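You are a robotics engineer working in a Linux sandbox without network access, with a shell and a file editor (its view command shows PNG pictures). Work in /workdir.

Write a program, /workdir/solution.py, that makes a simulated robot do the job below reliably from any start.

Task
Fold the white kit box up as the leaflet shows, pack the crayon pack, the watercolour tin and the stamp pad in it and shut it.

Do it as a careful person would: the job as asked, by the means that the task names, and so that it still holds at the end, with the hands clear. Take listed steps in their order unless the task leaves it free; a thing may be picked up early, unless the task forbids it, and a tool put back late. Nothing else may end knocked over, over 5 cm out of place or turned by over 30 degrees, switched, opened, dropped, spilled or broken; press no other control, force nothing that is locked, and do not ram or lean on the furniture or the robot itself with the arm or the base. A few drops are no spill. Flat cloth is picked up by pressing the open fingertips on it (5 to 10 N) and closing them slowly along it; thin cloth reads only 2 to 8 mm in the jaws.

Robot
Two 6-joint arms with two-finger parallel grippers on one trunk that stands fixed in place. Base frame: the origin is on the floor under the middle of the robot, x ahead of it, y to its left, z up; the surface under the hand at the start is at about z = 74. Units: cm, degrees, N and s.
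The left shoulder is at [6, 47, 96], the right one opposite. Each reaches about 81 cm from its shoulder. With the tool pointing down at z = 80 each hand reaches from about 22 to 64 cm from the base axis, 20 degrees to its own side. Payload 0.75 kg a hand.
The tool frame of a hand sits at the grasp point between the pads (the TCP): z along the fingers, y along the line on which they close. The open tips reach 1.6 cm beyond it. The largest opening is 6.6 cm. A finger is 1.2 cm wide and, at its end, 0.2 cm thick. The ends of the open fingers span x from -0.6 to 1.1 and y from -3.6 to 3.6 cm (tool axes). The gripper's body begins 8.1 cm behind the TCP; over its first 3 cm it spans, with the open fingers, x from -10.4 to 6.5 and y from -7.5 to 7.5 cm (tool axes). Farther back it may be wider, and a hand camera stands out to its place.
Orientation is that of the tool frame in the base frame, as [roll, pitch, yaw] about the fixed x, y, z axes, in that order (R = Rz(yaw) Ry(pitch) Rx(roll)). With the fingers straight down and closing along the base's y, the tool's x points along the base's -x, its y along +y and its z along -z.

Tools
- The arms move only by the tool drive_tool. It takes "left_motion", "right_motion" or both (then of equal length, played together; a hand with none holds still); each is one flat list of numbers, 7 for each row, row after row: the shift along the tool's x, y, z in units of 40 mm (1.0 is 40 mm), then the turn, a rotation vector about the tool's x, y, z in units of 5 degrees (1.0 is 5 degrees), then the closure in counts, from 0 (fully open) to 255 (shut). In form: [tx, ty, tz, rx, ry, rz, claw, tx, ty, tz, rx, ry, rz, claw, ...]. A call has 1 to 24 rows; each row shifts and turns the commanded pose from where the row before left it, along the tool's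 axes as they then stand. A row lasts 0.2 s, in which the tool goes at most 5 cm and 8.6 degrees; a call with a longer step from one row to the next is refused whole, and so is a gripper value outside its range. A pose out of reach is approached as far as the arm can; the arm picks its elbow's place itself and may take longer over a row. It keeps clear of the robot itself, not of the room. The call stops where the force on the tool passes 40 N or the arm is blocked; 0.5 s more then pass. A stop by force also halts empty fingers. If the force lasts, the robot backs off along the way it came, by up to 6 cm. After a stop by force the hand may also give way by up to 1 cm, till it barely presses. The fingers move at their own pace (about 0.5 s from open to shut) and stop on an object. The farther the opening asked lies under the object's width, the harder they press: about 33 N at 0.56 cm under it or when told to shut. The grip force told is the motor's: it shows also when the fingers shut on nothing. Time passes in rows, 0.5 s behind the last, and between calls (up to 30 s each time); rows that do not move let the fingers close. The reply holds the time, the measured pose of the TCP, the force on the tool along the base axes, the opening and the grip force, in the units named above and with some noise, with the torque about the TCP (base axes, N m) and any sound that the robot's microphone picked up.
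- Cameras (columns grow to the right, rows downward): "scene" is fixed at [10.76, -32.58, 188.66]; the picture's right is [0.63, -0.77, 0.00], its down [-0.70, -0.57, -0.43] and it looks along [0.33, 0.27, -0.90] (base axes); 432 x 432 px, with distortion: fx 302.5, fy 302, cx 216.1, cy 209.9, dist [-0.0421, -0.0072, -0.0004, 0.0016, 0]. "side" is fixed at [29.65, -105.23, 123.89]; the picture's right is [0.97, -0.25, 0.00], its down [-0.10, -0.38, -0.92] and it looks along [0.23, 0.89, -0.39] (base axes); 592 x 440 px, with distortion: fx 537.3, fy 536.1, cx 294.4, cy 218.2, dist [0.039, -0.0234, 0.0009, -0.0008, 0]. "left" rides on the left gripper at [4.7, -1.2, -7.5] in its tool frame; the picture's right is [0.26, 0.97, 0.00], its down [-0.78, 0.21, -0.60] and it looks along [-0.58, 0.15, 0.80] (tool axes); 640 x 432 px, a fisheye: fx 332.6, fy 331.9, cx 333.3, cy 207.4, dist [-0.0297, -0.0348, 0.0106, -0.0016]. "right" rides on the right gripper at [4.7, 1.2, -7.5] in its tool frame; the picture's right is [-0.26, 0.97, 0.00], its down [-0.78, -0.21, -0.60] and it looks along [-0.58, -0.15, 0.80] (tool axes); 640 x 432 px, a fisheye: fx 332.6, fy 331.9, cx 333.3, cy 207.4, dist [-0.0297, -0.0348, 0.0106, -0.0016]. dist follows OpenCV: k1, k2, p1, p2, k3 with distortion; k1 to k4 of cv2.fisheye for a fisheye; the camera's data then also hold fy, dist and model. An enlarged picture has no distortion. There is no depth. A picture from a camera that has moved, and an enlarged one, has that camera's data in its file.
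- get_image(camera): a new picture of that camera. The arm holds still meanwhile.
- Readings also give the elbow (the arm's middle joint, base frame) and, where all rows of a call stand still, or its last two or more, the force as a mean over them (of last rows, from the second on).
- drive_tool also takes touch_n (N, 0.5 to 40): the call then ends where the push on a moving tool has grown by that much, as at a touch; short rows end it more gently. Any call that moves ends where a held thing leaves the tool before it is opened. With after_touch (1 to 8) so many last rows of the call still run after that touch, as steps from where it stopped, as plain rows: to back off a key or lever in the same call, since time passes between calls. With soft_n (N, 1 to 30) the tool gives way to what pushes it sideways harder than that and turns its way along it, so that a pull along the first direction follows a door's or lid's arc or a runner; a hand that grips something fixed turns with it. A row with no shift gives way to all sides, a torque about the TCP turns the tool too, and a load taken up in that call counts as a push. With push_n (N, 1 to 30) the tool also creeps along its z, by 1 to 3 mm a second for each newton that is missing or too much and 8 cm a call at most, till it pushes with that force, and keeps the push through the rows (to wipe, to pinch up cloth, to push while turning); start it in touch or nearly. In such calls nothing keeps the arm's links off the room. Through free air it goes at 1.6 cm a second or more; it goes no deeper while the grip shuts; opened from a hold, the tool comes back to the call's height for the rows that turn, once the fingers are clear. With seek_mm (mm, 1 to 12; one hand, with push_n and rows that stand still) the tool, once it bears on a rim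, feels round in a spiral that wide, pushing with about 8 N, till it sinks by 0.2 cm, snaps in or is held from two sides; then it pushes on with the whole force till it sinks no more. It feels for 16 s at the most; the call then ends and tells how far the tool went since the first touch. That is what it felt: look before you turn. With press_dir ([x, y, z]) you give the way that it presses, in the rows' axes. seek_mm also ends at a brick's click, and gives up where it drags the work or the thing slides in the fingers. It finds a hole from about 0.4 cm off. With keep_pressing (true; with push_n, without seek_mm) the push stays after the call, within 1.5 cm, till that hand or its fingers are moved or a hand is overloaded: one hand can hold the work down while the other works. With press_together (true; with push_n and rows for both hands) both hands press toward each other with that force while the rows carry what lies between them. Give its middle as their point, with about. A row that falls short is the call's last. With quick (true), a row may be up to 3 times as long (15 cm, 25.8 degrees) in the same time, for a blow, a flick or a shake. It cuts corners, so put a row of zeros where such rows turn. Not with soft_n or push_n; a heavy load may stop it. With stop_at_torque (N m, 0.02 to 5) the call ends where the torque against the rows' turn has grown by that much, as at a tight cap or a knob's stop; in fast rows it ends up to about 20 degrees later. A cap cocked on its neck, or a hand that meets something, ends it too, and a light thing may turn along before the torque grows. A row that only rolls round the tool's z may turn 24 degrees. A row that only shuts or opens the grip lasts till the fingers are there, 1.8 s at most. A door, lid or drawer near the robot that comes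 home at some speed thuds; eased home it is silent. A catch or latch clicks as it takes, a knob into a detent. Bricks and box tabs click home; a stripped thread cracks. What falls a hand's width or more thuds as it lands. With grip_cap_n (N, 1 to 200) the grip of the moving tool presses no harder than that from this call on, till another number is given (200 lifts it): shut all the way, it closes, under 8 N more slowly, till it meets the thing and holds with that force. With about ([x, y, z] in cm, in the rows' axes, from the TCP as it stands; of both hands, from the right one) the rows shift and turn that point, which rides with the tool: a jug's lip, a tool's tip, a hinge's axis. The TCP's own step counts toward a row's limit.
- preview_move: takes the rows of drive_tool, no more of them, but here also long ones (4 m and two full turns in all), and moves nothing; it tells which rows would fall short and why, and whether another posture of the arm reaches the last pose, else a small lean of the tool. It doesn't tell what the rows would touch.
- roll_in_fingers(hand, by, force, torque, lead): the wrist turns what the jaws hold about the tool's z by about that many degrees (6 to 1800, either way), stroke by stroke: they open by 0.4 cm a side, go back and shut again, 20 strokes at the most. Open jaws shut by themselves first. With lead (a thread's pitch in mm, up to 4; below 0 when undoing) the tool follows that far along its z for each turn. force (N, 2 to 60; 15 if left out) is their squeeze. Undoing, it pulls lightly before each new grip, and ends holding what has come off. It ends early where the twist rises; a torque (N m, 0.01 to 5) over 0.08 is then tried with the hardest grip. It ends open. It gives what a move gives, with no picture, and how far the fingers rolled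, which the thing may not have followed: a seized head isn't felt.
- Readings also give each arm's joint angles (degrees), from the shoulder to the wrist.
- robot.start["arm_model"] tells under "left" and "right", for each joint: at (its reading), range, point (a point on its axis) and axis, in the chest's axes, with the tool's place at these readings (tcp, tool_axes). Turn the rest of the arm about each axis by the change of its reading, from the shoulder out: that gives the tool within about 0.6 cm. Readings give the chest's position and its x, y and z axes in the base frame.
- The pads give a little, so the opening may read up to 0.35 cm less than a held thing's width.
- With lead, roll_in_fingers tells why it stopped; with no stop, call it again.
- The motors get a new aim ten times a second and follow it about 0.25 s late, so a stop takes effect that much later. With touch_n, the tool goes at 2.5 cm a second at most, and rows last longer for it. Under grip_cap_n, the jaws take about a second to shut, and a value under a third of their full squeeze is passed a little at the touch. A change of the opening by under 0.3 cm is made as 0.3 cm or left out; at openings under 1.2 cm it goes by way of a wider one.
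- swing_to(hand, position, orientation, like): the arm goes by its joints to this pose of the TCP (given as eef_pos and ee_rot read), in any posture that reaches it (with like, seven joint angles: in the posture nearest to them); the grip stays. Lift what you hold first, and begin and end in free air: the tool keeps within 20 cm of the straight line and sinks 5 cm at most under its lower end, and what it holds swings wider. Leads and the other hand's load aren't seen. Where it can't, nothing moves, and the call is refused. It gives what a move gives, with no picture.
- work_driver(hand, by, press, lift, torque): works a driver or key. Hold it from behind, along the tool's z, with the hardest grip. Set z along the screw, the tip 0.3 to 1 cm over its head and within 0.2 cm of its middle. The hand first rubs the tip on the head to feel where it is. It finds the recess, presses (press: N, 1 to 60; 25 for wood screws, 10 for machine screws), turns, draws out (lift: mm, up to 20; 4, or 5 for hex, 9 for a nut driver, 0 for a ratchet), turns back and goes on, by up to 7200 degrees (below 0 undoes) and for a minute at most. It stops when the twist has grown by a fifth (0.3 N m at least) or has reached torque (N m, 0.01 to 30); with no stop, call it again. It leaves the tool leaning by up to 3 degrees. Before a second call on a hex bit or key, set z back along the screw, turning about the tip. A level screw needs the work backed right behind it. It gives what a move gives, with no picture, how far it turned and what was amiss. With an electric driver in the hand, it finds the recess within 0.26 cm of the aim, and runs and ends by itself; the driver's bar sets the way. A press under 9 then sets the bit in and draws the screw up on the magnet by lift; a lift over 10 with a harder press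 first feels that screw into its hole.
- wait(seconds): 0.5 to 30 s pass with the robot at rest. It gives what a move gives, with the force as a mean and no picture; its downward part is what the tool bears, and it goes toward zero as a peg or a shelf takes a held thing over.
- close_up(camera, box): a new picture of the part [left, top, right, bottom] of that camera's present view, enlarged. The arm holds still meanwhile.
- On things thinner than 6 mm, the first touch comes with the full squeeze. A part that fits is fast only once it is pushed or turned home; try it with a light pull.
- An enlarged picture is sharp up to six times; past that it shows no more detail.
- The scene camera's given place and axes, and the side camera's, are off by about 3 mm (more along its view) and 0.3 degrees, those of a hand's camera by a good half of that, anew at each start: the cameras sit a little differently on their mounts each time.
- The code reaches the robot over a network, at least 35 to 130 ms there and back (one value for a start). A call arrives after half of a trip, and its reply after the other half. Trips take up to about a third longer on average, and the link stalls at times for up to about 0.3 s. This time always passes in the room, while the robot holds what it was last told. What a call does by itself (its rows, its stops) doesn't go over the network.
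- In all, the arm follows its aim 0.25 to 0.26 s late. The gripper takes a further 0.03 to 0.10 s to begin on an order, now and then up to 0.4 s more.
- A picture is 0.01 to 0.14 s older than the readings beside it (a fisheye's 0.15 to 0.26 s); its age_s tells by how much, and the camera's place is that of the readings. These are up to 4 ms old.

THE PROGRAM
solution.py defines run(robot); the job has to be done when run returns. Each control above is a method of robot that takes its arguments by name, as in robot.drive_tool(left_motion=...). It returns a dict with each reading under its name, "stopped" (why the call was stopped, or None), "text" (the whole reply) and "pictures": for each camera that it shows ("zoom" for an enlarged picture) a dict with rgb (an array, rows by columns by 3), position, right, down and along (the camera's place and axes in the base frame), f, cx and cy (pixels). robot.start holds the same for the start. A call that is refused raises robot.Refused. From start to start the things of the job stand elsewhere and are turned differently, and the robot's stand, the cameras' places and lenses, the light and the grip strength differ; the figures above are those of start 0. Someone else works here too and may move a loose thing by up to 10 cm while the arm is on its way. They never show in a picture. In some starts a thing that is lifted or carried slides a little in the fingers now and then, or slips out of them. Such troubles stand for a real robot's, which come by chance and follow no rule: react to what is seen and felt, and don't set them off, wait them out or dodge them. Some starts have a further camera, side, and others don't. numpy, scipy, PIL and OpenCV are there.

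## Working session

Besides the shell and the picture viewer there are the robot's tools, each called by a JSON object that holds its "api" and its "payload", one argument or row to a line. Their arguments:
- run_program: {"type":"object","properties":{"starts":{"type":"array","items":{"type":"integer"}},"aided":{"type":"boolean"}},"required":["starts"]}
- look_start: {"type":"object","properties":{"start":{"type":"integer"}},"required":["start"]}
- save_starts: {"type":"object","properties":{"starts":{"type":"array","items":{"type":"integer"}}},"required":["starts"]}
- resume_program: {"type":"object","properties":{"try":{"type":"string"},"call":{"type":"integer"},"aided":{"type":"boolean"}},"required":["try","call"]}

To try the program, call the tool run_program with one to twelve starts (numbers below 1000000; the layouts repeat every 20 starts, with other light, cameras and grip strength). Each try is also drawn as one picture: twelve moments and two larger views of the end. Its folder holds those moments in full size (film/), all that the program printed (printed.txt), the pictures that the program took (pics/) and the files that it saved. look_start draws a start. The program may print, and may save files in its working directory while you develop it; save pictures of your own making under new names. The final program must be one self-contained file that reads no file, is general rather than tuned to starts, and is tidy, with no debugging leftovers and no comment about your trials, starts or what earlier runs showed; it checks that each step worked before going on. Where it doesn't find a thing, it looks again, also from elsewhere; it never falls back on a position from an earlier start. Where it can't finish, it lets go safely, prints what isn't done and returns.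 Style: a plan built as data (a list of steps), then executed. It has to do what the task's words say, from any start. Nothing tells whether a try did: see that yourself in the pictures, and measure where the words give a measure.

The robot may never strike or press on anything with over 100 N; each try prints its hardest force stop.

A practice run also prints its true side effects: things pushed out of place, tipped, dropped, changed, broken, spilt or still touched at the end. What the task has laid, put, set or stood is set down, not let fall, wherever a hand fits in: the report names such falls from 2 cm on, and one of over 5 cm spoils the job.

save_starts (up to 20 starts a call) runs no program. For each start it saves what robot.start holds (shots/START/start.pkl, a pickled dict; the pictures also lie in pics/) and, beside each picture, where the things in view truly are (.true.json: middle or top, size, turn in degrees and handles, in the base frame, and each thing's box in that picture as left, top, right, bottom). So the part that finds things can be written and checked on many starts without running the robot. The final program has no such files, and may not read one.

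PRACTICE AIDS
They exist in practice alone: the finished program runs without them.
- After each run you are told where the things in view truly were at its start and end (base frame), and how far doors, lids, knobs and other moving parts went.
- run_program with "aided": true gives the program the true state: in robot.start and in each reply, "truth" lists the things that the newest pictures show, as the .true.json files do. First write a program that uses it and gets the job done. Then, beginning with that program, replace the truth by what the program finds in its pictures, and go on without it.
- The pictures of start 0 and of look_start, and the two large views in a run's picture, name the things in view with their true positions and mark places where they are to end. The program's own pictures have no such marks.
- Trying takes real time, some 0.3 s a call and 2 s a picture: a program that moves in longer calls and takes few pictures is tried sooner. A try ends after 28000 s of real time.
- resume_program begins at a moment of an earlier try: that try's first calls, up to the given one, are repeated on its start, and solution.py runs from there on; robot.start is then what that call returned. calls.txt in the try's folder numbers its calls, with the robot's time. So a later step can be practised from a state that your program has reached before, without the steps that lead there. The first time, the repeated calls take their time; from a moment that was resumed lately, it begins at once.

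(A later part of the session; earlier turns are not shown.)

{"api": "run_program", "payload": {
  "starts": [0,1,2,3,4,5,6,7],
  "aided": true
}}

```text
start 0: the program ran to its end; ended at 859 s after 735 calls; force stops 0; side effects: none; picture: runs/086_start0/film.png
truly, at the start (base frame, cm): white kit box middle [45.8, -2.5, 74.1], turned -174.0 degrees; crayon pack middle [33.3, 37.1, 75.4], turned -103.0 degrees; white kit box inside top [45.8, -2.6, 74.3], turned -174.0 degrees; watercolour tin middle [42.1, 34.5, 75.4], turned -108.0 degrees; stamp pad middle [50.9, 32.0, 75.5], turned -102.0 degrees; white kit box right side middle [33.8, -3.7, 74.1], turned to 0.0 degrees (shut 90.0, open 0.0); white kit box right front ear middle [32.7, 7.1, 74.1], turned to -0.0 degrees (shut 90.0, open 0.0); white kit box right back ear middle [34.8, -14.4, 74.1], turned to 0.0 degrees (shut 90.0, open 0.0); white kit box front wall middle [44.7, 8.3, 74.1], turned to -0.0 degrees (shut 90.0, open 0.0); white kit box wall top middle [44.4, 11.3, 74.1], turned to -0.0 degrees (shut 90.0, open 0.0); white kit box inner wall middle [44.1, 14.2, 74.1], turned to -0.0 degrees (shut 90.0, open 0.0); white kit box back wall middle [46.8, -13.2, 74.1], turned to -0.0 degrees (shut 90.0, open 0.0); goods board middle [42.1, 34.5, 74.3], turned -106.0 degrees; white kit box right lid wing middle [36.9, -24.9, 74.1], turned to 0.0 degrees (shut 90.0, open 0.0); white kit box left side middle [57.8, -1.3, 74.1], turned to 0.0 degrees (shut 90.0, open 0.0); white kit box left front ear middle [56.7, 9.4, 74.1], turned to -0.0 degrees (shut 90.0, open 0.0)
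truly, at the end (base frame, cm): white kit box middle [38.5, 0.2, 74.1], turned -162.0 degrees; crayon pack middle [33.3, 37.1, 75.4], turned -103.0 degrees; white kit box inside top [38.5, 0.0, 74.3], turned -162.0 degrees; watercolour tin middle [42.1, 34.5, 75.4], turned -108.0 degrees; stamp pad middle [50.9, 32.0, 75.5], turned -102.0 degrees; white kit box inner wall middle [35.4, 9.7, 80.7], turned to 78.5 degrees (shut 90.0, open 0.0); white kit box wall top middle [34.9, 11.3, 78.6], turned to 4.0 degrees (shut 90.0, open 0.0); goods board middle [42.1, 34.5, 74.3], turned -106.0 degrees; white kit box right lid wing middle [34.4, -23.1, 78.1], turned to 0.9 degrees (shut 90.0, open 0.0); white kit box front wall middle [35.5, 9.5, 76.2], turned to 51.2 degrees (shut 90.0, open 0.0); white kit box lid flap middle [47.7, -28.4, 80.7], turned to 0.4 degrees (shut 90.0, open 0.0); white kit box left front ear middle [42.6, 9.9, 77.2], turned to 86.3 degrees (shut 90.0, open 0.0); white kit box right front ear middle [29.5, 5.7, 77.2], turned to 86.7 degrees (shut 90.0, open 0.0); white kit box lid middle [44.8, -19.4, 77.9], turned to -1.8 degrees (shut 90.0, open 0.0); white kit box right back ear middle [34.3, -9.4, 77.2], turned to 89.9 degrees (shut 90.0, open 0.0); white kit box left side middle [47.8, 3.2, 76.8], turned to 81.3 degrees (shut 90.0, open 0.0)
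truly, parts that move: white kit box right side turns from 90 (shut) to 0 (open) degrees: 0 at the start, 0 to 138.1 on the way, 82 at the end; white kit box right front ear turns from 90 (shut) to 0 (open) degrees: -0 at the start, -5.1 to 146.3 on the way, 86.7 at the end; white kit box right back ear turns from 90 (shut) to 0 (open) degrees: 0 at the start, -5.2 to 156.2 on the way, 89.9 at the end; white kit box front wall turns from 90 (shut) to 0 (open) degrees: -0 at the start, -1.4 to 90.1 on the way, 51.2 at the end; white kit box wall top turns from 90 (shut) to 0 (open) degrees: -0 at the start, -1.7 to 14.1 on the way, 4 at the end; white kit box inner wall turns from 90 (shut) to 0 (open) degrees: -0 at the start, -0 to 136.8 on the way, 78.5 at the end; white kit box back wall turns from 90 (shut) to 0 (open) degrees: -0 at the start, -1.5 to 82.5 on the way, 18.1 at the end; white kit box right lid wing turns from 90 (shut) to 0 (open) degrees: 0 at the start, 0 to 1.4 on the way, 0.9 at the end

start 1: the program ran to its end; ended at 1291 s after 1039 calls; force stops 1, the hardest at 44 N; side effects: none; picture: runs/086_start1/film.png
truly, at the start (base frame, cm): white kit box middle [45.2, -5.1, 74.1], turned 179.0 degrees; crayon pack middle [36.2, 35.4, 75.4], turned -98.0 degrees; white kit box inside top [45.2, -5.3, 74.3], turned 179.0 degrees; watercolour tin middle [45.2, 33.6, 75.4], turned -103.0 degrees; stamp pad middle [54.2, 31.8, 75.5], turned -97.0 degrees; goods board middle [45.2, 33.6, 74.3], turned -101.0 degrees; white kit box right side middle [33.2, -4.9, 74.1], turned to 0.0 degrees (shut 90.0, open 0.0); white kit box right front ear middle [33.4, 5.8, 74.1], turned to -0.0 degrees (shut 90.0, open 0.0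); white kit box right back ear middle [33.0, -15.7, 74.1], turned to 0.0 degrees (shut 90.0, open 0.0); white kit box front wall middle [45.4, 5.7, 74.1], turned to -0.0 degrees (shut 90.0, open 0.0); white kit box wall top middle [45.5, 8.7, 74.1], turned to -0.0 degrees (shut 90.0, open 0.0); white kit box back wall middle [45.1, -16.0, 74.1], turned to -0.0 degrees (shut 90.0, open 0.0); white kit box inner wall middle [45.5, 11.6, 74.1], turned to -0.0 degrees (shut 90.0, open 0.0); white kit box right lid wing middle [33.9, -26.4, 74.1], turned to 0.0 degrees (shut 90.0, open 0.0); white kit box lid middle [44.9, -26.3, 74.1], turned to -0.0 degrees (shut 90.0, open 0.0); white kit box left side middle [57.3, -5.3, 74.1], turned to 0.0 degrees (shut 90.0, open 0.0)
truly, at the end (base frame, cm): white kit box middle [43.9, 18.6, 74.1], turned 169.0 degrees; crayon pack middle [40.2, 18.5, 75.1], turned -100.0 degrees; white kit box inside top [43.9, 18.5, 74.3], turned 169.0 degrees; watercolour tin middle [46.6, 17.4, 75.1], turned -99.0 degrees; stamp pad middle [42.5, 16.8, 76.9], turned -99.0 degrees; white kit box right front ear middle [39.1, 27.6, 76.8], turned to 89.6 degrees (shut 90.0, open 0.0); white kit box right side middle [34.7, 20.4, 76.8], turned to 90.6 degrees (shut 90.0, open 0.0); white kit box wall top middle [45.4, 26.3, 79.5], turned to 79.2 degrees (shut 90.0, open 0.0); white kit box right lid wing middle [33.0, 7.5, 86.1], turned to 99.4 degrees (shut 90.0, open 0.0); white kit box inner wall middle [45.3, 26.0, 77.0], turned to 99.9 degrees (shut 90.0, open 0.0); white kit box front wall middle [45.4, 26.7, 76.8], turned to 89.6 degrees (shut 90.0, open 0.0); white kit box right back ear middle [36.1, 12.3, 76.8], turned to 92.2 degrees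 (shut 90.0, open 0.0); white kit box lid flap middle [40.9, 2.9, 93.7], turned to 66.2 degrees (shut 90.0, open 0.0); goods board middle [45.3, 34.5, 74.3], turned -101.0 degrees; white kit box lid middle [41.1, 4.2, 85.1], turned to 22.2 degrees (shut 90.0, open 0.0); white kit box left front ear middle [51.7, 25.1, 76.8], turned to 89.6 degrees (shut 90.0, open 0.0)
truly, parts that move: white kit box right side turns from 90 (shut) to 0 (open) degrees: 0 at the start, 0 to 136.6 on the way, 90.6 at the end; white kit box right front ear turns from 90 (shut) to 0 (open) degrees: -0 at the start, -2.9 to 147.8 on the way, 89.6 at the end; white kit box right back ear turns from 90 (shut) to 0 (open) degrees: 0 at the start, -3 to 156.2 on the way, 92.2 at the end; white kit box front wall turns from 90 (shut) to 0 (open) degrees: -0 at the start, -1.3 to 90.6 on the way, 89.6 at the end; white kit box wall top turns from 90 (shut) to 0 (open) degrees: -0 at the start, -1.5 to 80.8 on the way, 79.2 at the end; white kit box back wall turns from 90 (shut) to 0 (open) degrees: -0 at the start, -1.6 to 90.6 on the way, 45.8 at the end; white kit box inner wall turns from 90 (shut) to 0 (open) degrees: -0 at the start, -0 to 136.8 on the way, 99.9 at the end; white kit box right lid wing turns from 90 (shut) to 0 (open) degrees: 0 at the start, 0 to 169 on the way, 99.4 at the end

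start 2: the program ran to its end; ended at 1040 s after 881 calls; force stops 0; side effects: none; picture: runs/086_start2/film.png
truly, at the start (base frame, cm): white kit box middle [41.7, -4.0, 74.1], turned 160.0 degrees; crayon pack middle [35.1, 32.0, 75.4], turned -77.0 degrees; white kit box inside top [41.7, -4.2, 74.3], turned 160.0 degrees; watercolour tin middle [44.1, 33.6, 75.4], turned -82.0 degrees; stamp pad middle [53.2, 35.3, 75.5], turned -76.0 degrees; white kit box right side middle [30.4, 0.1, 74.1], turned to 0.0 degrees (shut 90.0, open 0.0); white kit box right back ear middle [26.8, -10.1, 74.1], turned to 0.0 degrees (shut 90.0, open 0.0); white kit box back wall middle [38.1, -14.2, 74.1], turned to -0.0 degrees (shut 90.0, open 0.0); white kit box right front ear middle [34.0, 10.2, 74.1], turned to -0.0 degrees (shut 90.0, open 0.0); goods board middle [44.1, 33.6, 74.3], turned -80.0 degrees; white kit box right lid wing middle [24.1, -20.5, 74.1], turned to 0.0 degrees (shut 90.0, open 0.0); white kit box front wall middle [45.4, 6.2, 74.1], turned to -0.0 degrees (shut 90.0, open 0.0); white kit box lid middle [34.6, -23.9, 74.1], turned to -0.0 degrees (shut 90.0, open 0.0); white kit box wall top middle [46.4, 9.0, 74.1], turned to -0.0 degrees (shut 90.0, open 0.0); white kit box inner wall middle [47.4, 11.8, 74.1], turned to -0.0 degrees (shut 90.0, open 0.0); white kit box left side middle [53.1, -8.1, 74.1], turned to 0.0 degrees (shut 90.0, open 0.0)
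truly, at the end (base frame, cm): white kit box middle [42.0, -1.0, 74.1], turned 158.0 degrees; crayon pack middle [35.1, 32.0, 75.4], turned -77.0 degrees; white kit box inside top [41.9, -1.1, 74.3], turned 158.0 degrees; watercolour tin middle [44.1, 33.6, 75.4], turned -82.0 degrees; stamp pad middle [53.2, 35.3, 75.5], turned -76.0 degrees; white kit box lid flap middle [34.6, -19.3, 91.2], turned to 56.6 degrees (shut 90.0, open 0.0); goods board middle [44.1, 33.6, 74.3], turned -80.0 degrees; white kit box lid middle [35.7, -16.7, 82.6], turned to 40.3 degrees (shut 90.0, open 0.0); white kit box right front ear middle [38.8, 8.7, 76.9], turned to 89.6 degrees (shut 90.0, open 0.0); white kit box left lid wing middle [45.8, -20.9, 82.9], turned to 0.2 degrees (shut 90.0, open 0.0); white kit box right lid wing middle [27.1, -11.7, 83.8], turned to 63.9 degrees (shut 90.0, open 0.0); white kit box wall top middle [44.9, 6.3, 79.5], turned to 79.1 degrees (shut 90.0, open 0.0); white kit box right side middle [33.2, 2.6, 76.8], turned to 88.7 degrees (shut 90.0, open 0.0); white kit box front wall middle [45.0, 6.6, 76.8], turned to 89.6 degrees (shut 90.0, open 0.0); white kit box inner wall middle [44.7, 6.0, 77.0], turned to 100.0 degrees (shut 90.0, open 0.0); white kit box back wall middle [38.0, -10.9, 75.1], turned to 19.9 degrees (shut 90.0, open 0.0)
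truly, parts that move: white kit box right side turns from 90 (shut) to 0 (open) degrees: 0 at the start, 0 to 136 on the way, 88.7 at the end; white kit box right back ear turns from 90 (shut) to 0 (open) degrees: 0 at the start, -2.2 to 157.4 on the way, 91.3 at the end; white kit box back wall turns from 90 (shut) to 0 (open) degrees: -0 at the start, -1.5 to 83.7 on the way, 19.9 at the end; white kit box right front ear turns from 90 (shut) to 0 (open) degrees: -0 at the start, -2.1 to 146.6 on the way, 89.6 at the end; white kit box right lid wing turns from 90 (shut) to 0 (open) degrees: 0 at the start, 0 to 114.2 on the way, 63.9 at the end; white kit box front wall turns from 90 (shut) to 0 (open) degrees: -0 at the start, -1.1 to 90.7 on the way, 89.6 at the end; white kit box lid turns from 90 (shut) to 0 (open) degrees: -0 at the start, -3.1 to 89.5 on the way, 40.3 at the end; white kit box wall top turns from 90 (shut) to 0 (open) degrees: -0 at the start, -1.1 to 81 on the way, 79.1 at the end

start 3: the program ran to its end; ended at 1074 s after 920 calls; force stops 0; side effects: none; picture: runs/086_start3/film.png
truly, at the start (base frame, cm): white kit box middle [42.9, -4.2, 74.1], turned -157.0 degrees; crayon pack middle [36.9, 34.0, 75.4], turned -85.0 degrees; white kit box inside top [43.0, -4.3, 74.3], turned -157.0 degrees; watercolour tin middle [46.1, 34.2, 75.4], turned -90.0 degrees; stamp pad middle [55.3, 34.5, 75.5], turned -84.0 degrees; white kit box right front ear middle [27.7, 1.0, 74.1], turned to -0.0 degrees (shut 90.0, open 0.0); white kit box right side middle [31.8, -8.9, 74.1], turned to 0.0 degrees (shut 90.0, open 0.0); white kit box front wall middle [38.7, 5.8, 74.1], turned to -0.0 degrees (shut 90.0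, open 0.0); white kit box wall top middle [37.6, 8.5, 74.1], turned to -0.0 degrees (shut 90.0, open 0.0); white kit box inner wall middle [36.4, 11.2, 74.1], turned to -0.0 degrees (shut 90.0, open 0.0); white kit box right back ear middle [36.0, -18.8, 74.1], turned to 0.0 degrees (shut 90.0, open 0.0); goods board middle [46.1, 34.2, 74.3], turned -88.0 degrees; white kit box back wall middle [47.1, -14.2, 74.1], turned to -0.0 degrees (shut 90.0, open 0.0); white kit box left front ear middle [49.9, 10.4, 74.1], turned to -0.0 degrees (shut 90.0, open 0.0); white kit box left side middle [54.1, 0.5, 74.1], turned to 0.0 degrees (shut 90.0, open 0.0); white kit box right lid wing middle [41.1, -28.2, 74.1], turned to 0.0 degrees (shut 90.0, open 0.0)
truly, at the end (base frame, cm): white kit box middle [42.7, 0.1, 74.1], turned 157.0 degrees; crayon pack middle [36.9, 34.0, 75.4], turned -85.0 degrees; white kit box inside top [42.6, 0.0, 74.3], turned 157.0 degrees; watercolour tin middle [46.1, 34.2, 75.4], turned -90.0 degrees; stamp pad middle [55.3, 34.5, 75.5], turned -84.0 degrees; white kit box lid flap middle [34.9, -18.6, 91.0], turned to 57.5 degrees (shut 90.0, open 0.0); goods board middle [46.1, 34.2, 74.3], turned -88.0 degrees; white kit box lid middle [36.1, -15.7, 82.5], turned to 37.5 degrees (shut 90.0, open 0.0); white kit box right front ear middle [39.7, 9.9, 76.9], turned to 89.6 degrees (shut 90.0, open 0.0); white kit box left lid wing middle [46.2, -20.1, 82.8], turned to 0.1 degrees (shut 90.0, open 0.0); white kit box right lid wing middle [27.5, -10.7, 83.7], turned to 63.0 degrees (shut 90.0, open 0.0); white kit box wall top middle [45.7, 7.4, 79.5], turned to 78.6 degrees (shut 90.0, open 0.0); white kit box right side middle [34.0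, 3.8, 76.8], turned to 88.9 degrees (shut 90.0, open 0.0); white kit box front wall middle [45.9, 7.7, 76.8], turned to 89.6 degrees (shut 90.0, open 0.0); white kit box inner wall middle [45.6, 7.0, 77.0], turned to 100.5 degrees (shut 90.0, open 0.0); white kit box left front ear middle [51.7, 4.9, 76.9], turned to 89.6 degrees (shut 90.0, open 0.0)
truly, parts that move: white kit box right front ear turns from 90 (shut) to 0 (open) degrees: -0 at the start, -3.5 to 146 on the way, 89.6 at the end; white kit box right side turns from 90 (shut) to 0 (open) degrees: 0 at the start, 0 to 137 on the way, 88.9 at the end; white kit box front wall turns from 90 (shut) to 0 (open) degrees: -0 at the start, -1.7 to 90.6 on the way, 89.6 at the end; white kit box wall top turns from 90 (shut) to 0 (open) degrees: -0 at the start, -1 to 80.5 on the way, 78.6 at the end; white kit box inner wall turns from 90 (shut) to 0 (open) degrees: -0 at the start, -0 to 135 on the way, 100.5 at the end; white kit box right back ear turns from 90 (shut) to 0 (open) degrees: 0 at the start, -3.6 to 156.3 on the way, 89.8 at the end; white kit box back wall turns from 90 (shut) to 0 (open) degrees: -0 at the start, -1.3 to 83 on the way, 20.4 at the end; white kit box left front ear turns from 90 (shut) to 0 (open) degrees: -0 at the start, -3.6 to 146.5 on the way, 89.6 at the end

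start 4: the program ran to its end; ended at 1219 s after 961 calls; force stops 0; side effects: none; picture: runs/086_start4/film.png
truly, at the start (base frame, cm): white kit box middle [39.1, -1.5, 74.1], turned -159.0 degrees; crayon pack middle [36.7, 34.2, 75.4], turned -100.0 degrees; white kit box inside top [39.1, -1.6, 74.3], turned -159.0 degrees; watercolour tin middle [45.7, 32.1, 75.4], turned -105.0 degrees; stamp pad middle [54.6, 29.9, 75.5], turned -99.0 degrees; white kit box right front ear middle [24.0, 4.3, 74.1], turned to -0.0 degrees (shut 90.0, open 0.0); white kit box right side middle [27.8, -5.8, 74.1], turned to 0.0 degrees (shut 90.0, open 0.0); white kit box front wall middle [35.2, 8.6, 74.1], turned to -0.0 degrees (shut 90.0, open 0.0); white kit box wall top middle [34.2, 11.4, 74.1], turned to -0.0 degrees (shut 90.0, open 0.0); white kit box inner wall middle [33.1, 14.2, 74.1], turned to -0.0 degrees (shut 90.0, open 0.0); white kit box right back ear middle [31.6, -15.8, 74.1], turned to 0.0 degrees (shut 90.0, open 0.0); white kit box back wall middle [42.9, -11.6, 74.1], turned to -0.0 degrees (shut 90.0, open 0.0); white kit box left front ear middle [46.5, 12.9, 74.1], turned to -0.0 degrees (shut 90.0, open 0.0); white kit box left side middle [50.3, 2.8, 74.1], turned to 0.0 degrees (shut 90.0, open 0.0); goods board middle [45.7, 32.1, 74.3], turned -103.0 degrees; white kit box left back ear middle [54.2, -7.2, 74.1], turned to 0.0 degrees (shut 90.0, open 0.0)
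truly, at the end (base frame, cm): white kit box middle [42.2, 0.0, 74.1], turned 158.0 degrees; crayon pack middle [36.7, 34.2, 75.4], turned -100.0 degrees; white kit box inside top [42.1, -0.1, 74.3], turned 158.0 degrees; watercolour tin middle [45.7, 32.1, 75.4], turned -105.0 degrees; stamp pad middle [54.6, 29.9, 75.5], turned -99.0 degrees; white kit box lid flap middle [35.0, -18.3, 91.3], turned to 57.1 degrees (shut 90.0, open 0.0); goods board middle [45.7, 32.1, 74.3], turned -103.0 degrees; white kit box lid middle [36.0, -15.7, 82.7], turned to 39.3 degrees (shut 90.0, open 0.0); white kit box right front ear middle [39.0, 9.7, 76.9], turned to 89.6 degrees (shut 90.0, open 0.0); white kit box left lid wing middle [46.1, -19.9, 83.0], turned to 0.2 degrees (shut 90.0, open 0.0); white kit box right lid wing middle [27.3, -10.8, 83.9], turned to 62.9 degrees (shut 90.0, open 0.0); white kit box wall top middle [45.1, 7.3, 79.5], turned to 79.2 degrees (shut 90.0, open 0.0); white kit box right side middle [33.4, 3.5, 76.8], turned to 89.0 degrees (shut 90.0, open 0.0); white kit box front wall middle [45.2, 7.6, 76.8], turned to 89.6 degrees (shut 90.0, open 0.0); white kit box inner wall middle [45.0, 7.0, 77.0], turned to 99.9 degrees (shut 90.0, open 0.0); white kit box left front ear middle [51.2, 4.9, 76.9], turned to 89.6 degrees (shut 90.0, open 0.0)
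truly, parts that move: white kit box right front ear turns from 90 (shut) to 0 (open) degrees: -0 at the start, -2.4 to 147.2 on the way, 89.6 at the end; white kit box right side turns from 90 (shut) to 0 (open) degrees: 0 at the start, 0 to 136.3 on the way, 89 at the end; white kit box front wall turns from 90 (shut) to 0 (open) degrees: -0 at the start, -2.6 to 90.6 on the way, 89.6 at the end; white kit box wall top turns from 90 (shut) to 0 (open) degrees: -0 at the start, -2 to 80.8 on the way, 79.2 at the end; white kit box inner wall turns from 90 (shut) to 0 (open) degrees: -0 at the start, -0 to 135.6 on the way, 99.9 at the end; white kit box right back ear turns from 90 (shut) to 0 (open) degrees: 0 at the start, -2.5 to 157.4 on the way, 90.4 at the end; white kit box back wall turns from 90 (shut) to 0 (open) degrees: -0 at the start, -1.6 to 83.2 on the way, 20.8 at the end; white kit box left front ear turns from 90 (shut) to 0 (open) degrees: -0 at the start, -3.3 to 145.5 on the way, 89.6 at the end

start 5: the program ran to its end; ended at 1330 s after 1121 calls; force stops 0; side effects: none; picture: runs/086_start5/film.png
truly, at the start (base frame, cm): white kit box middle [38.8, -3.5, 74.1], turned 158.0 degrees; crayon pack middle [39.0, 30.7, 75.4], turned -83.0 degrees; white kit box inside top [38.7, -3.7, 74.3], turned 158.0 degrees; watercolour tin middle [48.2, 31.4, 75.4], turned -88.0 degrees; stamp pad middle [57.3, 32.0, 75.5], turned -82.0 degrees; goods board middle [48.2, 31.4, 74.3], turned -86.0 degrees; white kit box right side middle [27.6, 1.0, 74.1], turned to -0.0 degrees (shut 90.0, open 0.0); white kit box right back ear middle [23.6, -9.0, 74.1], turned to 0.0 degrees (shut 90.0, open 0.0); white kit box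 back wall middle [34.7, -13.6, 74.1], turned to -0.0 degrees (shut 90.0, open 0.0); white kit box right front ear middle [31.6, 10.9, 74.1], turned to -0.0 degrees (shut 90.0, open 0.0); white kit box front wall middle [42.8, 6.5, 74.1], turned to -0.0 degrees (shut 90.0, open 0.0); white kit box right lid wing middle [20.5, -19.3, 74.1], turned to 0.0 degrees (shut 90.0, open 0.0); white kit box lid middle [30.8, -23.1, 74.1], turned to -0.0 degrees (shut 90.0, open 0.0); white kit box wall top middle [43.9, 9.3, 74.1], turned to -0.0 degrees (shut 90.0, open 0.0); white kit box inner wall middle [45.0, 12.0, 74.1], turned to -0.0 degrees (shut 90.0, open 0.0); white kit box left side middle [49.9, -8.1, 74.1], turned to -0.0 degrees (shut 90.0, open 0.0)
truly, at the end (base frame, cm): white kit box middle [40.8, 1.7, 74.1], turned 170.0 degrees; crayon pack middle [37.5, 2.5, 75.1], turned -100.0 degrees; white kit box inside top [40.7, 1.5, 74.3], turned 170.0 degrees; watercolour tin middle [44.3, 1.3, 75.1], turned -100.0 degrees; stamp pad middle [40.5, 2.1, 76.9], turned -99.0 degrees; white kit box right front ear middle [35.7, 10.5, 76.8], turned to 89.6 degrees (shut 90.0, open 0.0); white kit box wall top middle [42.1, 9.4, 79.5], turned to 79.2 degrees (shut 90.0, open 0.0); goods board middle [48.2, 31.4, 74.3], turned -86.0 degrees; white kit box front wall middle [42.2, 9.7, 76.8], turned to 89.6 degrees (shut 90.0, open 0.0); white kit box inner wall middle [42.1, 9.0, 77.0], turned to 99.9 degrees (shut 90.0, open 0.0); white kit box lid flap middle [42.0, 8.6, 76.6], turned to 85.3 degrees (shut 90.0, open 0.0); white kit box right side middle [31.5, 3.3, 76.8], turned to 89.6 degrees (shut 90.0, open 0.0); white kit box right lid wing middle [32.1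, 2.7, 77.1], turned to 96.1 degrees (shut 90.0, open 0.0); white kit box left front ear middle [48.5, 8.3, 76.8], turned to 89.6 degrees (shut 90.0, open 0.0); white kit box lid middle [40.6, 1.0, 79.1], turned to 94.5 degrees (shut 90.0, open 0.0); white kit box right back ear middle [33.0, -4.9, 76.8], turned to 89.5 degrees (shut 90.0, open 0.0)
truly, parts that move: white kit box right side turns from 90 (shut) to 0 (open) degrees: -0 at the start, -0 to 134.7 on the way, 89.6 at the end; white kit box right back ear turns from 90 (shut) to 0 (open) degrees: 0 at the start, -0.6 to 158 on the way, 89.5 at the end; white kit box back wall turns from 90 (shut) to 0 (open) degrees: -0 at the start, -1.2 to 90.5 on the way, 88 at the end; white kit box right front ear turns from 90 (shut) to 0 (open) degrees: -0 at the start, -0.6 to 146.1 on the way, 89.6 at the end; white kit box front wall turns from 90 (shut) to 0 (open) degrees: -0 at the start, -1.2 to 90.6 on the way, 89.6 at the end; white kit box right lid wing turns from 90 (shut) to 0 (open) degrees: 0 at the start, 0 to 166.3 on the way, 96.1 at the end; white kit box lid turns from 90 (shut) to 0 (open) degrees: -0 at the start, -3 to 94.5 on the way, 94.5 at the end; white kit box wall top turns from 90 (shut) to 0 (open) degrees: -0 at the start, -0.4 to 80.9 on the way, 79.2 at the end

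start 6: the program ran to its end; ended at 1278 s after 1036 calls; force stops 0; side effects: kit board was pushed out of place; picture: runs/086_start6/film.png
truly, at the start (base frame, cm): white kit box middle [40.8, -1.6, 74.1], turned 168.0 degrees; crayon pack middle [32.2, 35.3, 75.4], turned -93.0 degrees; white kit box inside top [40.7, -1.7, 74.3], turned 168.0 degrees; watercolour tin middle [41.4, 34.2, 75.4], turned -98.0 degrees; stamp pad middle [50.5, 33.2, 75.5], turned -92.0 degrees; white kit box right side middle [29.0, 1.0, 74.1], turned to 0.0 degrees (shut 90.0, open 0.0); white kit box right back ear middle [26.7, -9.5, 74.1], turned to 0.0 degrees (shut 90.0, open 0.0); white kit box right front ear middle [31.3, 11.5, 74.1], turned to -0.0 degrees (shut 90.0, open 0.0); white kit box back wall middle [38.4, -12.1, 74.1], turned to -0.0 degrees (shut 90.0, open 0.0); white kit box front wall middle [43.1, 9.0, 74.1], turned to -0.0 degrees (shut 90.0, open 0.0); white kit box wall top middle [43.7, 11.9, 74.1], turned to -0.0 degrees (shut 90.0, open 0.0); white kit box inner wall middle [44.3, 14.8, 74.1], turned to -0.0 degrees (shut 90.0, open 0.0); white kit box right lid wing middle [25.4, -20.2, 74.1], turned to 0.0 degrees (shut 90.0, open 0.0); white kit box lid middle [36.2, -22.2, 74.1], turned to -0.0 degrees (shut 90.0, open 0.0); white kit box left side middle [52.5, -4.2, 74.1], turned to 0.0 degrees (shut 90.0, open 0.0); goods board middle [41.4, 34.2, 74.3], turned -96.0 degrees
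truly, at the end (base frame, cm): white kit box middle [44.5, 24.1, 74.1], turned 172.0 degrees; crayon pack middle [40.5, 23.9, 75.1], turned -99.0 degrees; white kit box inside top [44.5, 24.0, 74.3], turned 172.0 degrees; watercolour tin middle [47.8, 22.7, 75.1], turned -97.0 degrees; stamp pad middle [43.8, 22.5, 76.9], turned -100.0 degrees; white kit box right lid wing middle [34.1, 12.1, 86.0], turned to 99.0 degrees (shut 90.0, open 0.0); white kit box right side middle [35.3, 25.5, 76.8], turned to 91.3 degrees (shut 90.0, open 0.0); white kit box right front ear middle [39.3, 32.8, 76.7], turned to 89.6 degrees (shut 90.0, open 0.0); white kit box wall top middle [45.6, 31.9, 79.5], turned to 78.5 degrees (shut 90.0, open 0.0); white kit box lid flap middle [42.2, 7.7, 93.3], turned to 70.7 degrees (shut 90.0, open 0.0); white kit box right back ear middle [37.1, 17.5, 76.7], turned to 92.8 degrees (shut 90.0, open 0.0); white kit box inner wall middle [45.6, 31.5, 77.0], turned to 100.6 degrees (shut 90.0, open 0.0); white kit box front wall middle [45.7, 32.2, 76.8], turned to 89.6 degrees (shut 90.0, open 0.0); white kit box lid middle [42.4, 9.2, 84.8], turned to 21.9 degrees (shut 90.0, open 0.0); goods board middle [42.1, 40.5, 74.3], turned -98.0 degrees; white kit box back wall middle [43.1, 14.2, 76.0], turned to 44.0 degrees (shut 90.0, open 0.0)
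truly, parts that move: white kit box right side turns from 90 (shut) to 0 (open) degrees: 0 at the start, 0 to 136.9 on the way, 91.3 at the end; white kit box right back ear turns from 90 (shut) to 0 (open) degrees: 0 at the start, -3.4 to 157.1 on the way, 92.8 at the end; white kit box right front ear turns from 90 (shut) to 0 (open) degrees: -0 at the start, -3.3 to 147.5 on the way, 89.6 at the end; white kit box back wall turns from 90 (shut) to 0 (open) degrees: -0 at the start, -1.3 to 90.7 on the way, 44 at the end; white kit box front wall turns from 90 (shut) to 0 (open) degrees: -0 at the start, -0.6 to 91.1 on the way, 89.6 at the end; white kit box wall top turns from 90 (shut) to 0 (open) degrees: -0 at the start, -0.3 to 80.9 on the way, 78.5 at the end; white kit box inner wall turns from 90 (shut) to 0 (open) degrees: -0 at the start, -0 to 137 on the way, 100.6 at the end; white kit box right lid wing turns from 90 (shut) to 0 (open) degrees: 0 at the start, 0 to 168.2 on the way, 99 at the end

start 7: the program ran to its end; ended at 866 s after 723 calls; force stops 0; side effects: none; picture: runs/086_start7/film.png
truly, at the start (base frame, cm): white kit box middle [43.8, -3.2, 74.1], turned 164.0 degrees; crayon pack middle [42.0, 30.7, 75.4], turned -87.0 degrees; white kit box inside top [43.7, -3.4, 74.3], turned 164.0 degrees; watercolour tin middle [51.2, 30.8, 75.4], turned -92.0 degrees; stamp pad middle [60.4, 30.8, 75.5], turned -86.0 degrees; white kit box right side middle [32.2, 0.1, 74.1], turned to 0.0 degrees (shut 90.0, open 0.0); white kit box right back ear middle [29.2, -10.2, 74.1], turned to 0.0 degrees (shut 90.0, open 0.0); white kit box back wall middle [40.8, -13.6, 74.1], turned to -0.0 degrees (shut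 90.0, open 0.0); white kit box right front ear middle [35.1, 10.5, 74.1], turned to -0.0 degrees (shut 90.0, open 0.0); white kit box front wall middle [46.7, 7.2, 74.1], turned to -0.0 degrees (shut 90.0, open 0.0); white kit box right lid wing middle [27.3, -20.8, 74.1], turned to 0.0 degrees (shut 90.0, open 0.0); white kit box lid middle [37.9, -23.5, 74.1], turned to -0.0 degrees (shut 90.0, open 0.0); white kit box wall top middle [47.6, 10.1, 74.1], turned to -0.0 degrees (shut 90.0, open 0.0); white kit box left side middle [55.4, -6.5, 74.1], turned to 0.0 degrees (shut 90.0, open 0.0); white kit box left back ear middle [52.4, -16.9, 74.1], turned to 0.0 degrees (shut 90.0, open 0.0); white kit box inner wall middle [48.4, 12.9, 74.1], turned to -0.0 degrees (shut 90.0, open 0.0)
truly, at the end (base frame, cm): white kit box middle [37.5, 1.7, 74.1], turned -163.0 degrees; crayon pack middle [42.0, 30.7, 75.4], turned -87.0 degrees; white kit box inside top [37.6, 1.5, 74.3], turned -163.0 degrees; watercolour tin middle [51.2, 30.8, 75.4], turned -92.0 degrees; stamp pad middle [60.4, 30.8, 75.5], turned -86.0 degrees; white kit box inner wall middle [34.6, 11.2, 80.6], turned to 82.1 degrees (shut 90.0, open 0.0); white kit box wall top middle [34.1, 12.8, 78.6], turned to 3.9 degrees (shut 90.0, open 0.0); white kit box right lid wing middle [33.1, -21.5, 77.9], turned to 1.0 degrees (shut 90.0, open 0.0); white kit box front wall middle [34.7, 11.1, 76.2], turned to 51.8 degrees (shut 90.0, open 0.0); white kit box lid flap middle [46.2, -27.1, 80.5], turned to 0.0 degrees (shut 90.0, open 0.0); white kit box left front ear middle [41.8, 11.4, 77.2], turned to 86.9 degrees (shut 90.0, open 0.0); white kit box right front ear middle [28.6, 7.3, 77.2], turned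 to 87.1 degrees (shut 90.0, open 0.0); goods board middle [51.2, 30.8, 74.3], turned -90.0 degrees; white kit box lid middle [43.5, -18.0, 77.8], turned to -2.0 degrees (shut 90.0, open 0.0); white kit box left side middle [46.9, 4.6, 76.8], turned to 80.5 degrees (shut 90.0, open 0.0); white kit box right side middle [28.1, -1.1, 76.8], turned to 81.2 degrees (shut 90.0, open 0.0)
truly, parts that move: white kit box right side turns from 90 (shut) to 0 (open) degrees: 0 at the start, 0 to 137 on the way, 81.2 at the end; white kit box right back ear turns from 90 (shut) to 0 (open) degrees: 0 at the start, -3.6 to 156.2 on the way, 90.9 at the end; white kit box back wall turns from 90 (shut) to 0 (open) degrees: -0 at the start, -1.6 to 83.4 on the way, 17.6 at the end; white kit box right front ear turns from 90 (shut) to 0 (open) degrees: -0 at the start, -3.4 to 147.5 on the way, 87.1 at the end; white kit box front wall turns from 90 (shut) to 0 (open) degrees: -0 at the start, -1.9 to 90.4 on the way, 51.8 at the end; white kit box right lid wing turns from 90 (shut) to 0 (open) degrees: 0 at the start, 0 to 1.3 on the way, 1 at the end; white kit box lid turns from 90 (shut) to 0 (open) degrees: -0 at the start, -3 to 5.5 on the way, -2 at the end; white kit box wall top turns from 90 (shut) to 0 (open) degrees: -0 at the start, -1.6 to 14.6 on the way, 3.9 at the end
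```

```bash
cd /workdir; for d in runs/086*; do echo "## $d"; grep -v -e '^\[' -e '^== mark' $d/out.txt | cut -c1-190 | awk '/^==/{h=$0;next}{if(h){print h;h=""};print}'; done
```

```text
## runs/086_start0
== roll the inner wall over
  [408] TXT stopped in row 1 (right hand): the held thing left the tool; the commanded pose is now the measured one
roll the inner wall over: the jaws do not get down over the inner wall
  [546] TXT stopped in row 1 (right hand): the held thing left the tool; the commanded pose is now the measured one
roll the inner wall over: the jaws do not get down over the inner wall
  [676] TXT stopped in row 1 (right hand): the held thing left the tool; the commanded pose is now the measured one
roll the inner wall over: the jaws do not get down over the inner wall
NOT DONE roll the inner wall over
END [38.   0.2 74.2] th 18 up [-0.  0.] front=50 top=20 inner=64 back=20 lid=-4 flap=3 near=82 NFE=86 NBE=90 far=82 FFE=86 FBE=91 real 1654
## runs/086_start1
== roll the inner wall over
  [427] TXT stopped in row 1 (right hand): the held thing left the tool; the commanded pose is now the measured one
  [432] TXT stopped in row 1 (right hand): the held thing left the tool; the commanded pose is now the measured one
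roll the inner wall over: the jaws do not get down over the inner wall
  [610] TXT heard: click, click
== shut the lid
  [894] TXT stopped in row 3 (left hand): the force on the tool passed its limit at 44 N (the readings are from after the stop); the commanded pose is now the measured one
shut the lid: stopped in row 3 (left hand): the force on the tool passed its limit at 44 N 
NOT DONE shut the lid
END [44.2 15.9 74.5] th -11 up [ 1. -0.] front=67 top=70 inner=132 back=116 lid=63 flap=92 near=93 NFE=85 NBE=97 NW=99 far=92 FFE=85 FBE=90 FW=100 real 2460
## runs/086_start2
== roll the inner wall over
  [383] TXT stopped in row 2 (right hand): the held thing left the tool; the commanded pose is now the measured one
roll the inner wall over: the jaws do not get down over the inner wall
  [516] TXT stopped in row 1 (right hand): the held thing left the tool; the commanded pose is now the measured one
roll the inner wall over: the jaws do not get down over the inner wall
  [658] TXT stopped in row 2 (right hand): the held thing left the tool; the commanded pose is now the measured one
  [659] TXT stopped in row 1 (right hand): the held thing left the tool; the commanded pose is now the measured one
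  [660] TXT stopped in row 1 (right hand): the held thing left the tool; the commanded pose is now the measured one
  [695] TXT heard: click, click
== fold the far wing
fold the far wing: a way is beyond the right arm's joints
fold the far wing: a way is beyond the right arm's joints
fold the far wing: a way is beyond the right arm's joints
NOT DONE fold the far wing
END [41.4 -0.6 74.2] th -22 up [-0. -0.] front=90 top=78 inner=110 back=18 lid=42 flap=57 near=89 NFE=84 NBE=91 NW=64 far=89 FFE=85 FBE=92 real 1934
## runs/086_start3
== roll the inner wall over
  [437] TXT stopped in row 1 (right hand): the held thing left the tool; the commanded pose is now the measured one
roll the inner wall over: the jaws do not get down over the inner wall
  [558] TXT stopped in row 1 (right hand): the held thing left the tool; the commanded pose is now the measured one
roll the inner wall over: the jaws do not get down over the inner wall
  [688] TXT stopped in row 1 (right hand): the held thing left the tool; the commanded pose is now the measured one
  [732] TXT heard: click, click
== fold the far wing
fold the far wing: a way is beyond the right arm's joints
fold the far wing: a way is beyond the right arm's joints
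fold the far wing: a way is beyond the right arm's joints
NOT DONE fold the far wing
END [42.1 -0.2 74.1] th -23 up [-0. -0.] front=90 top=141 inner=35 back=19 lid=39 flap=58 near=89 NFE=83 NBE=90 NW=63 far=88 FFE=83 FBE=91 real 1992
## runs/086_start4
== crease the inner wall as a handle
  [48] TXT stopped in row 6 (left hand): the held thing left the tool; the commanded pose is now the measured one
crease the inner wall as a handle: the left hand does not hold the inner panel
letting go: a way is beyond the left arm's joints
== roll the inner wall over
  [463] TXT stopped in row 2 (right hand): the held thing left the tool; the commanded pose is now the measured one
roll the inner wall over: the jaws do not get down over the inner wall
  [603] TXT stopped in row 1 (right hand): the held thing left the tool; the commanded pose is now the measured one
roll the inner wall over: the jaws do not get down over the inner wall
  [769] TXT heard: click, click
== fold the far wing
fold the far wing: a way is beyond the right arm's joints
fold the far wing: a way is beyond the right arm's joints
fold the far wing: a way is beyond the right arm's joints
NOT DONE fold the far wing
END [41.9 -0.2 74.1] th -22 up [0. 0.] front=90 top=65 inner=106 back=20 lid=40 flap=57 near=89 NFE=106 NBE=91 NW=62 far=88 FFE=84 FBE=91 real 2214
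## runs/086_start5
== roll the inner wall over
roll the inner wall over: the inner wall does not go down
  [592] TXT stopped in row 1 (right hand): the held thing left the tool; the commanded pose is now the measured one
roll the inner wall over: the jaws do not get down over the inner wall
  [775] TXT heard: click, click
== shut the lid
END [40.4  1.3 73.7] th -10 up [-0. -3.] front=86 top=49 inner=-2 back=87 lid=93 flap=88 near=89 NFE=88 NBE=90 NW=98 far=89 FFE=89 FBE=89 FW=98 real 2525
## runs/086_start6
== roll the inner wall over
  [441] TXT stopped in row 1 (right hand): the held thing left the tool; the commanded pose is now the measured one
roll the inner wall over: the jaws do not get down over the inner wall
  [581] TXT heard: click, click
== shut the lid
shut the lid: a way is beyond the left arm's joints
NOT DONE shut the lid
END [44.1 24.3 74. ] th -8 up [-0. -0.] front=91 top=68 inner=111 back=41 lid=26 flap=71 near=93 NFE=87 NBE=92 NW=99 far=91 FFE=84 FBE=93 FW=99 real 2511
## runs/086_start7
== roll the inner wall over
roll the inner wall over: the inner wall does not go down
  [525] TXT stopped in row 2 (right hand): the held thing left the tool; the commanded pose is now the measured one
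roll the inner wall over: the jaws do not get down over the inner wall
  [659] TXT stopped in row 2 (right hand): the held thing left the tool; the commanded pose is now the measured one
  [672] TXT stopped in row 1 (right hand): the held thing left the tool; the commanded pose is now the measured one
roll the inner wall over: the jaws do not get down over the inner wall
NOT DONE roll the inner wall over
END [37.1  1.4 74.1] th 17 up [-0. -0.] front=52 top=10 inner=114 back=20 lid=-5 near=81 NFE=87 NBE=91 far=79 FFE=88 FBE=92 real 1686
```

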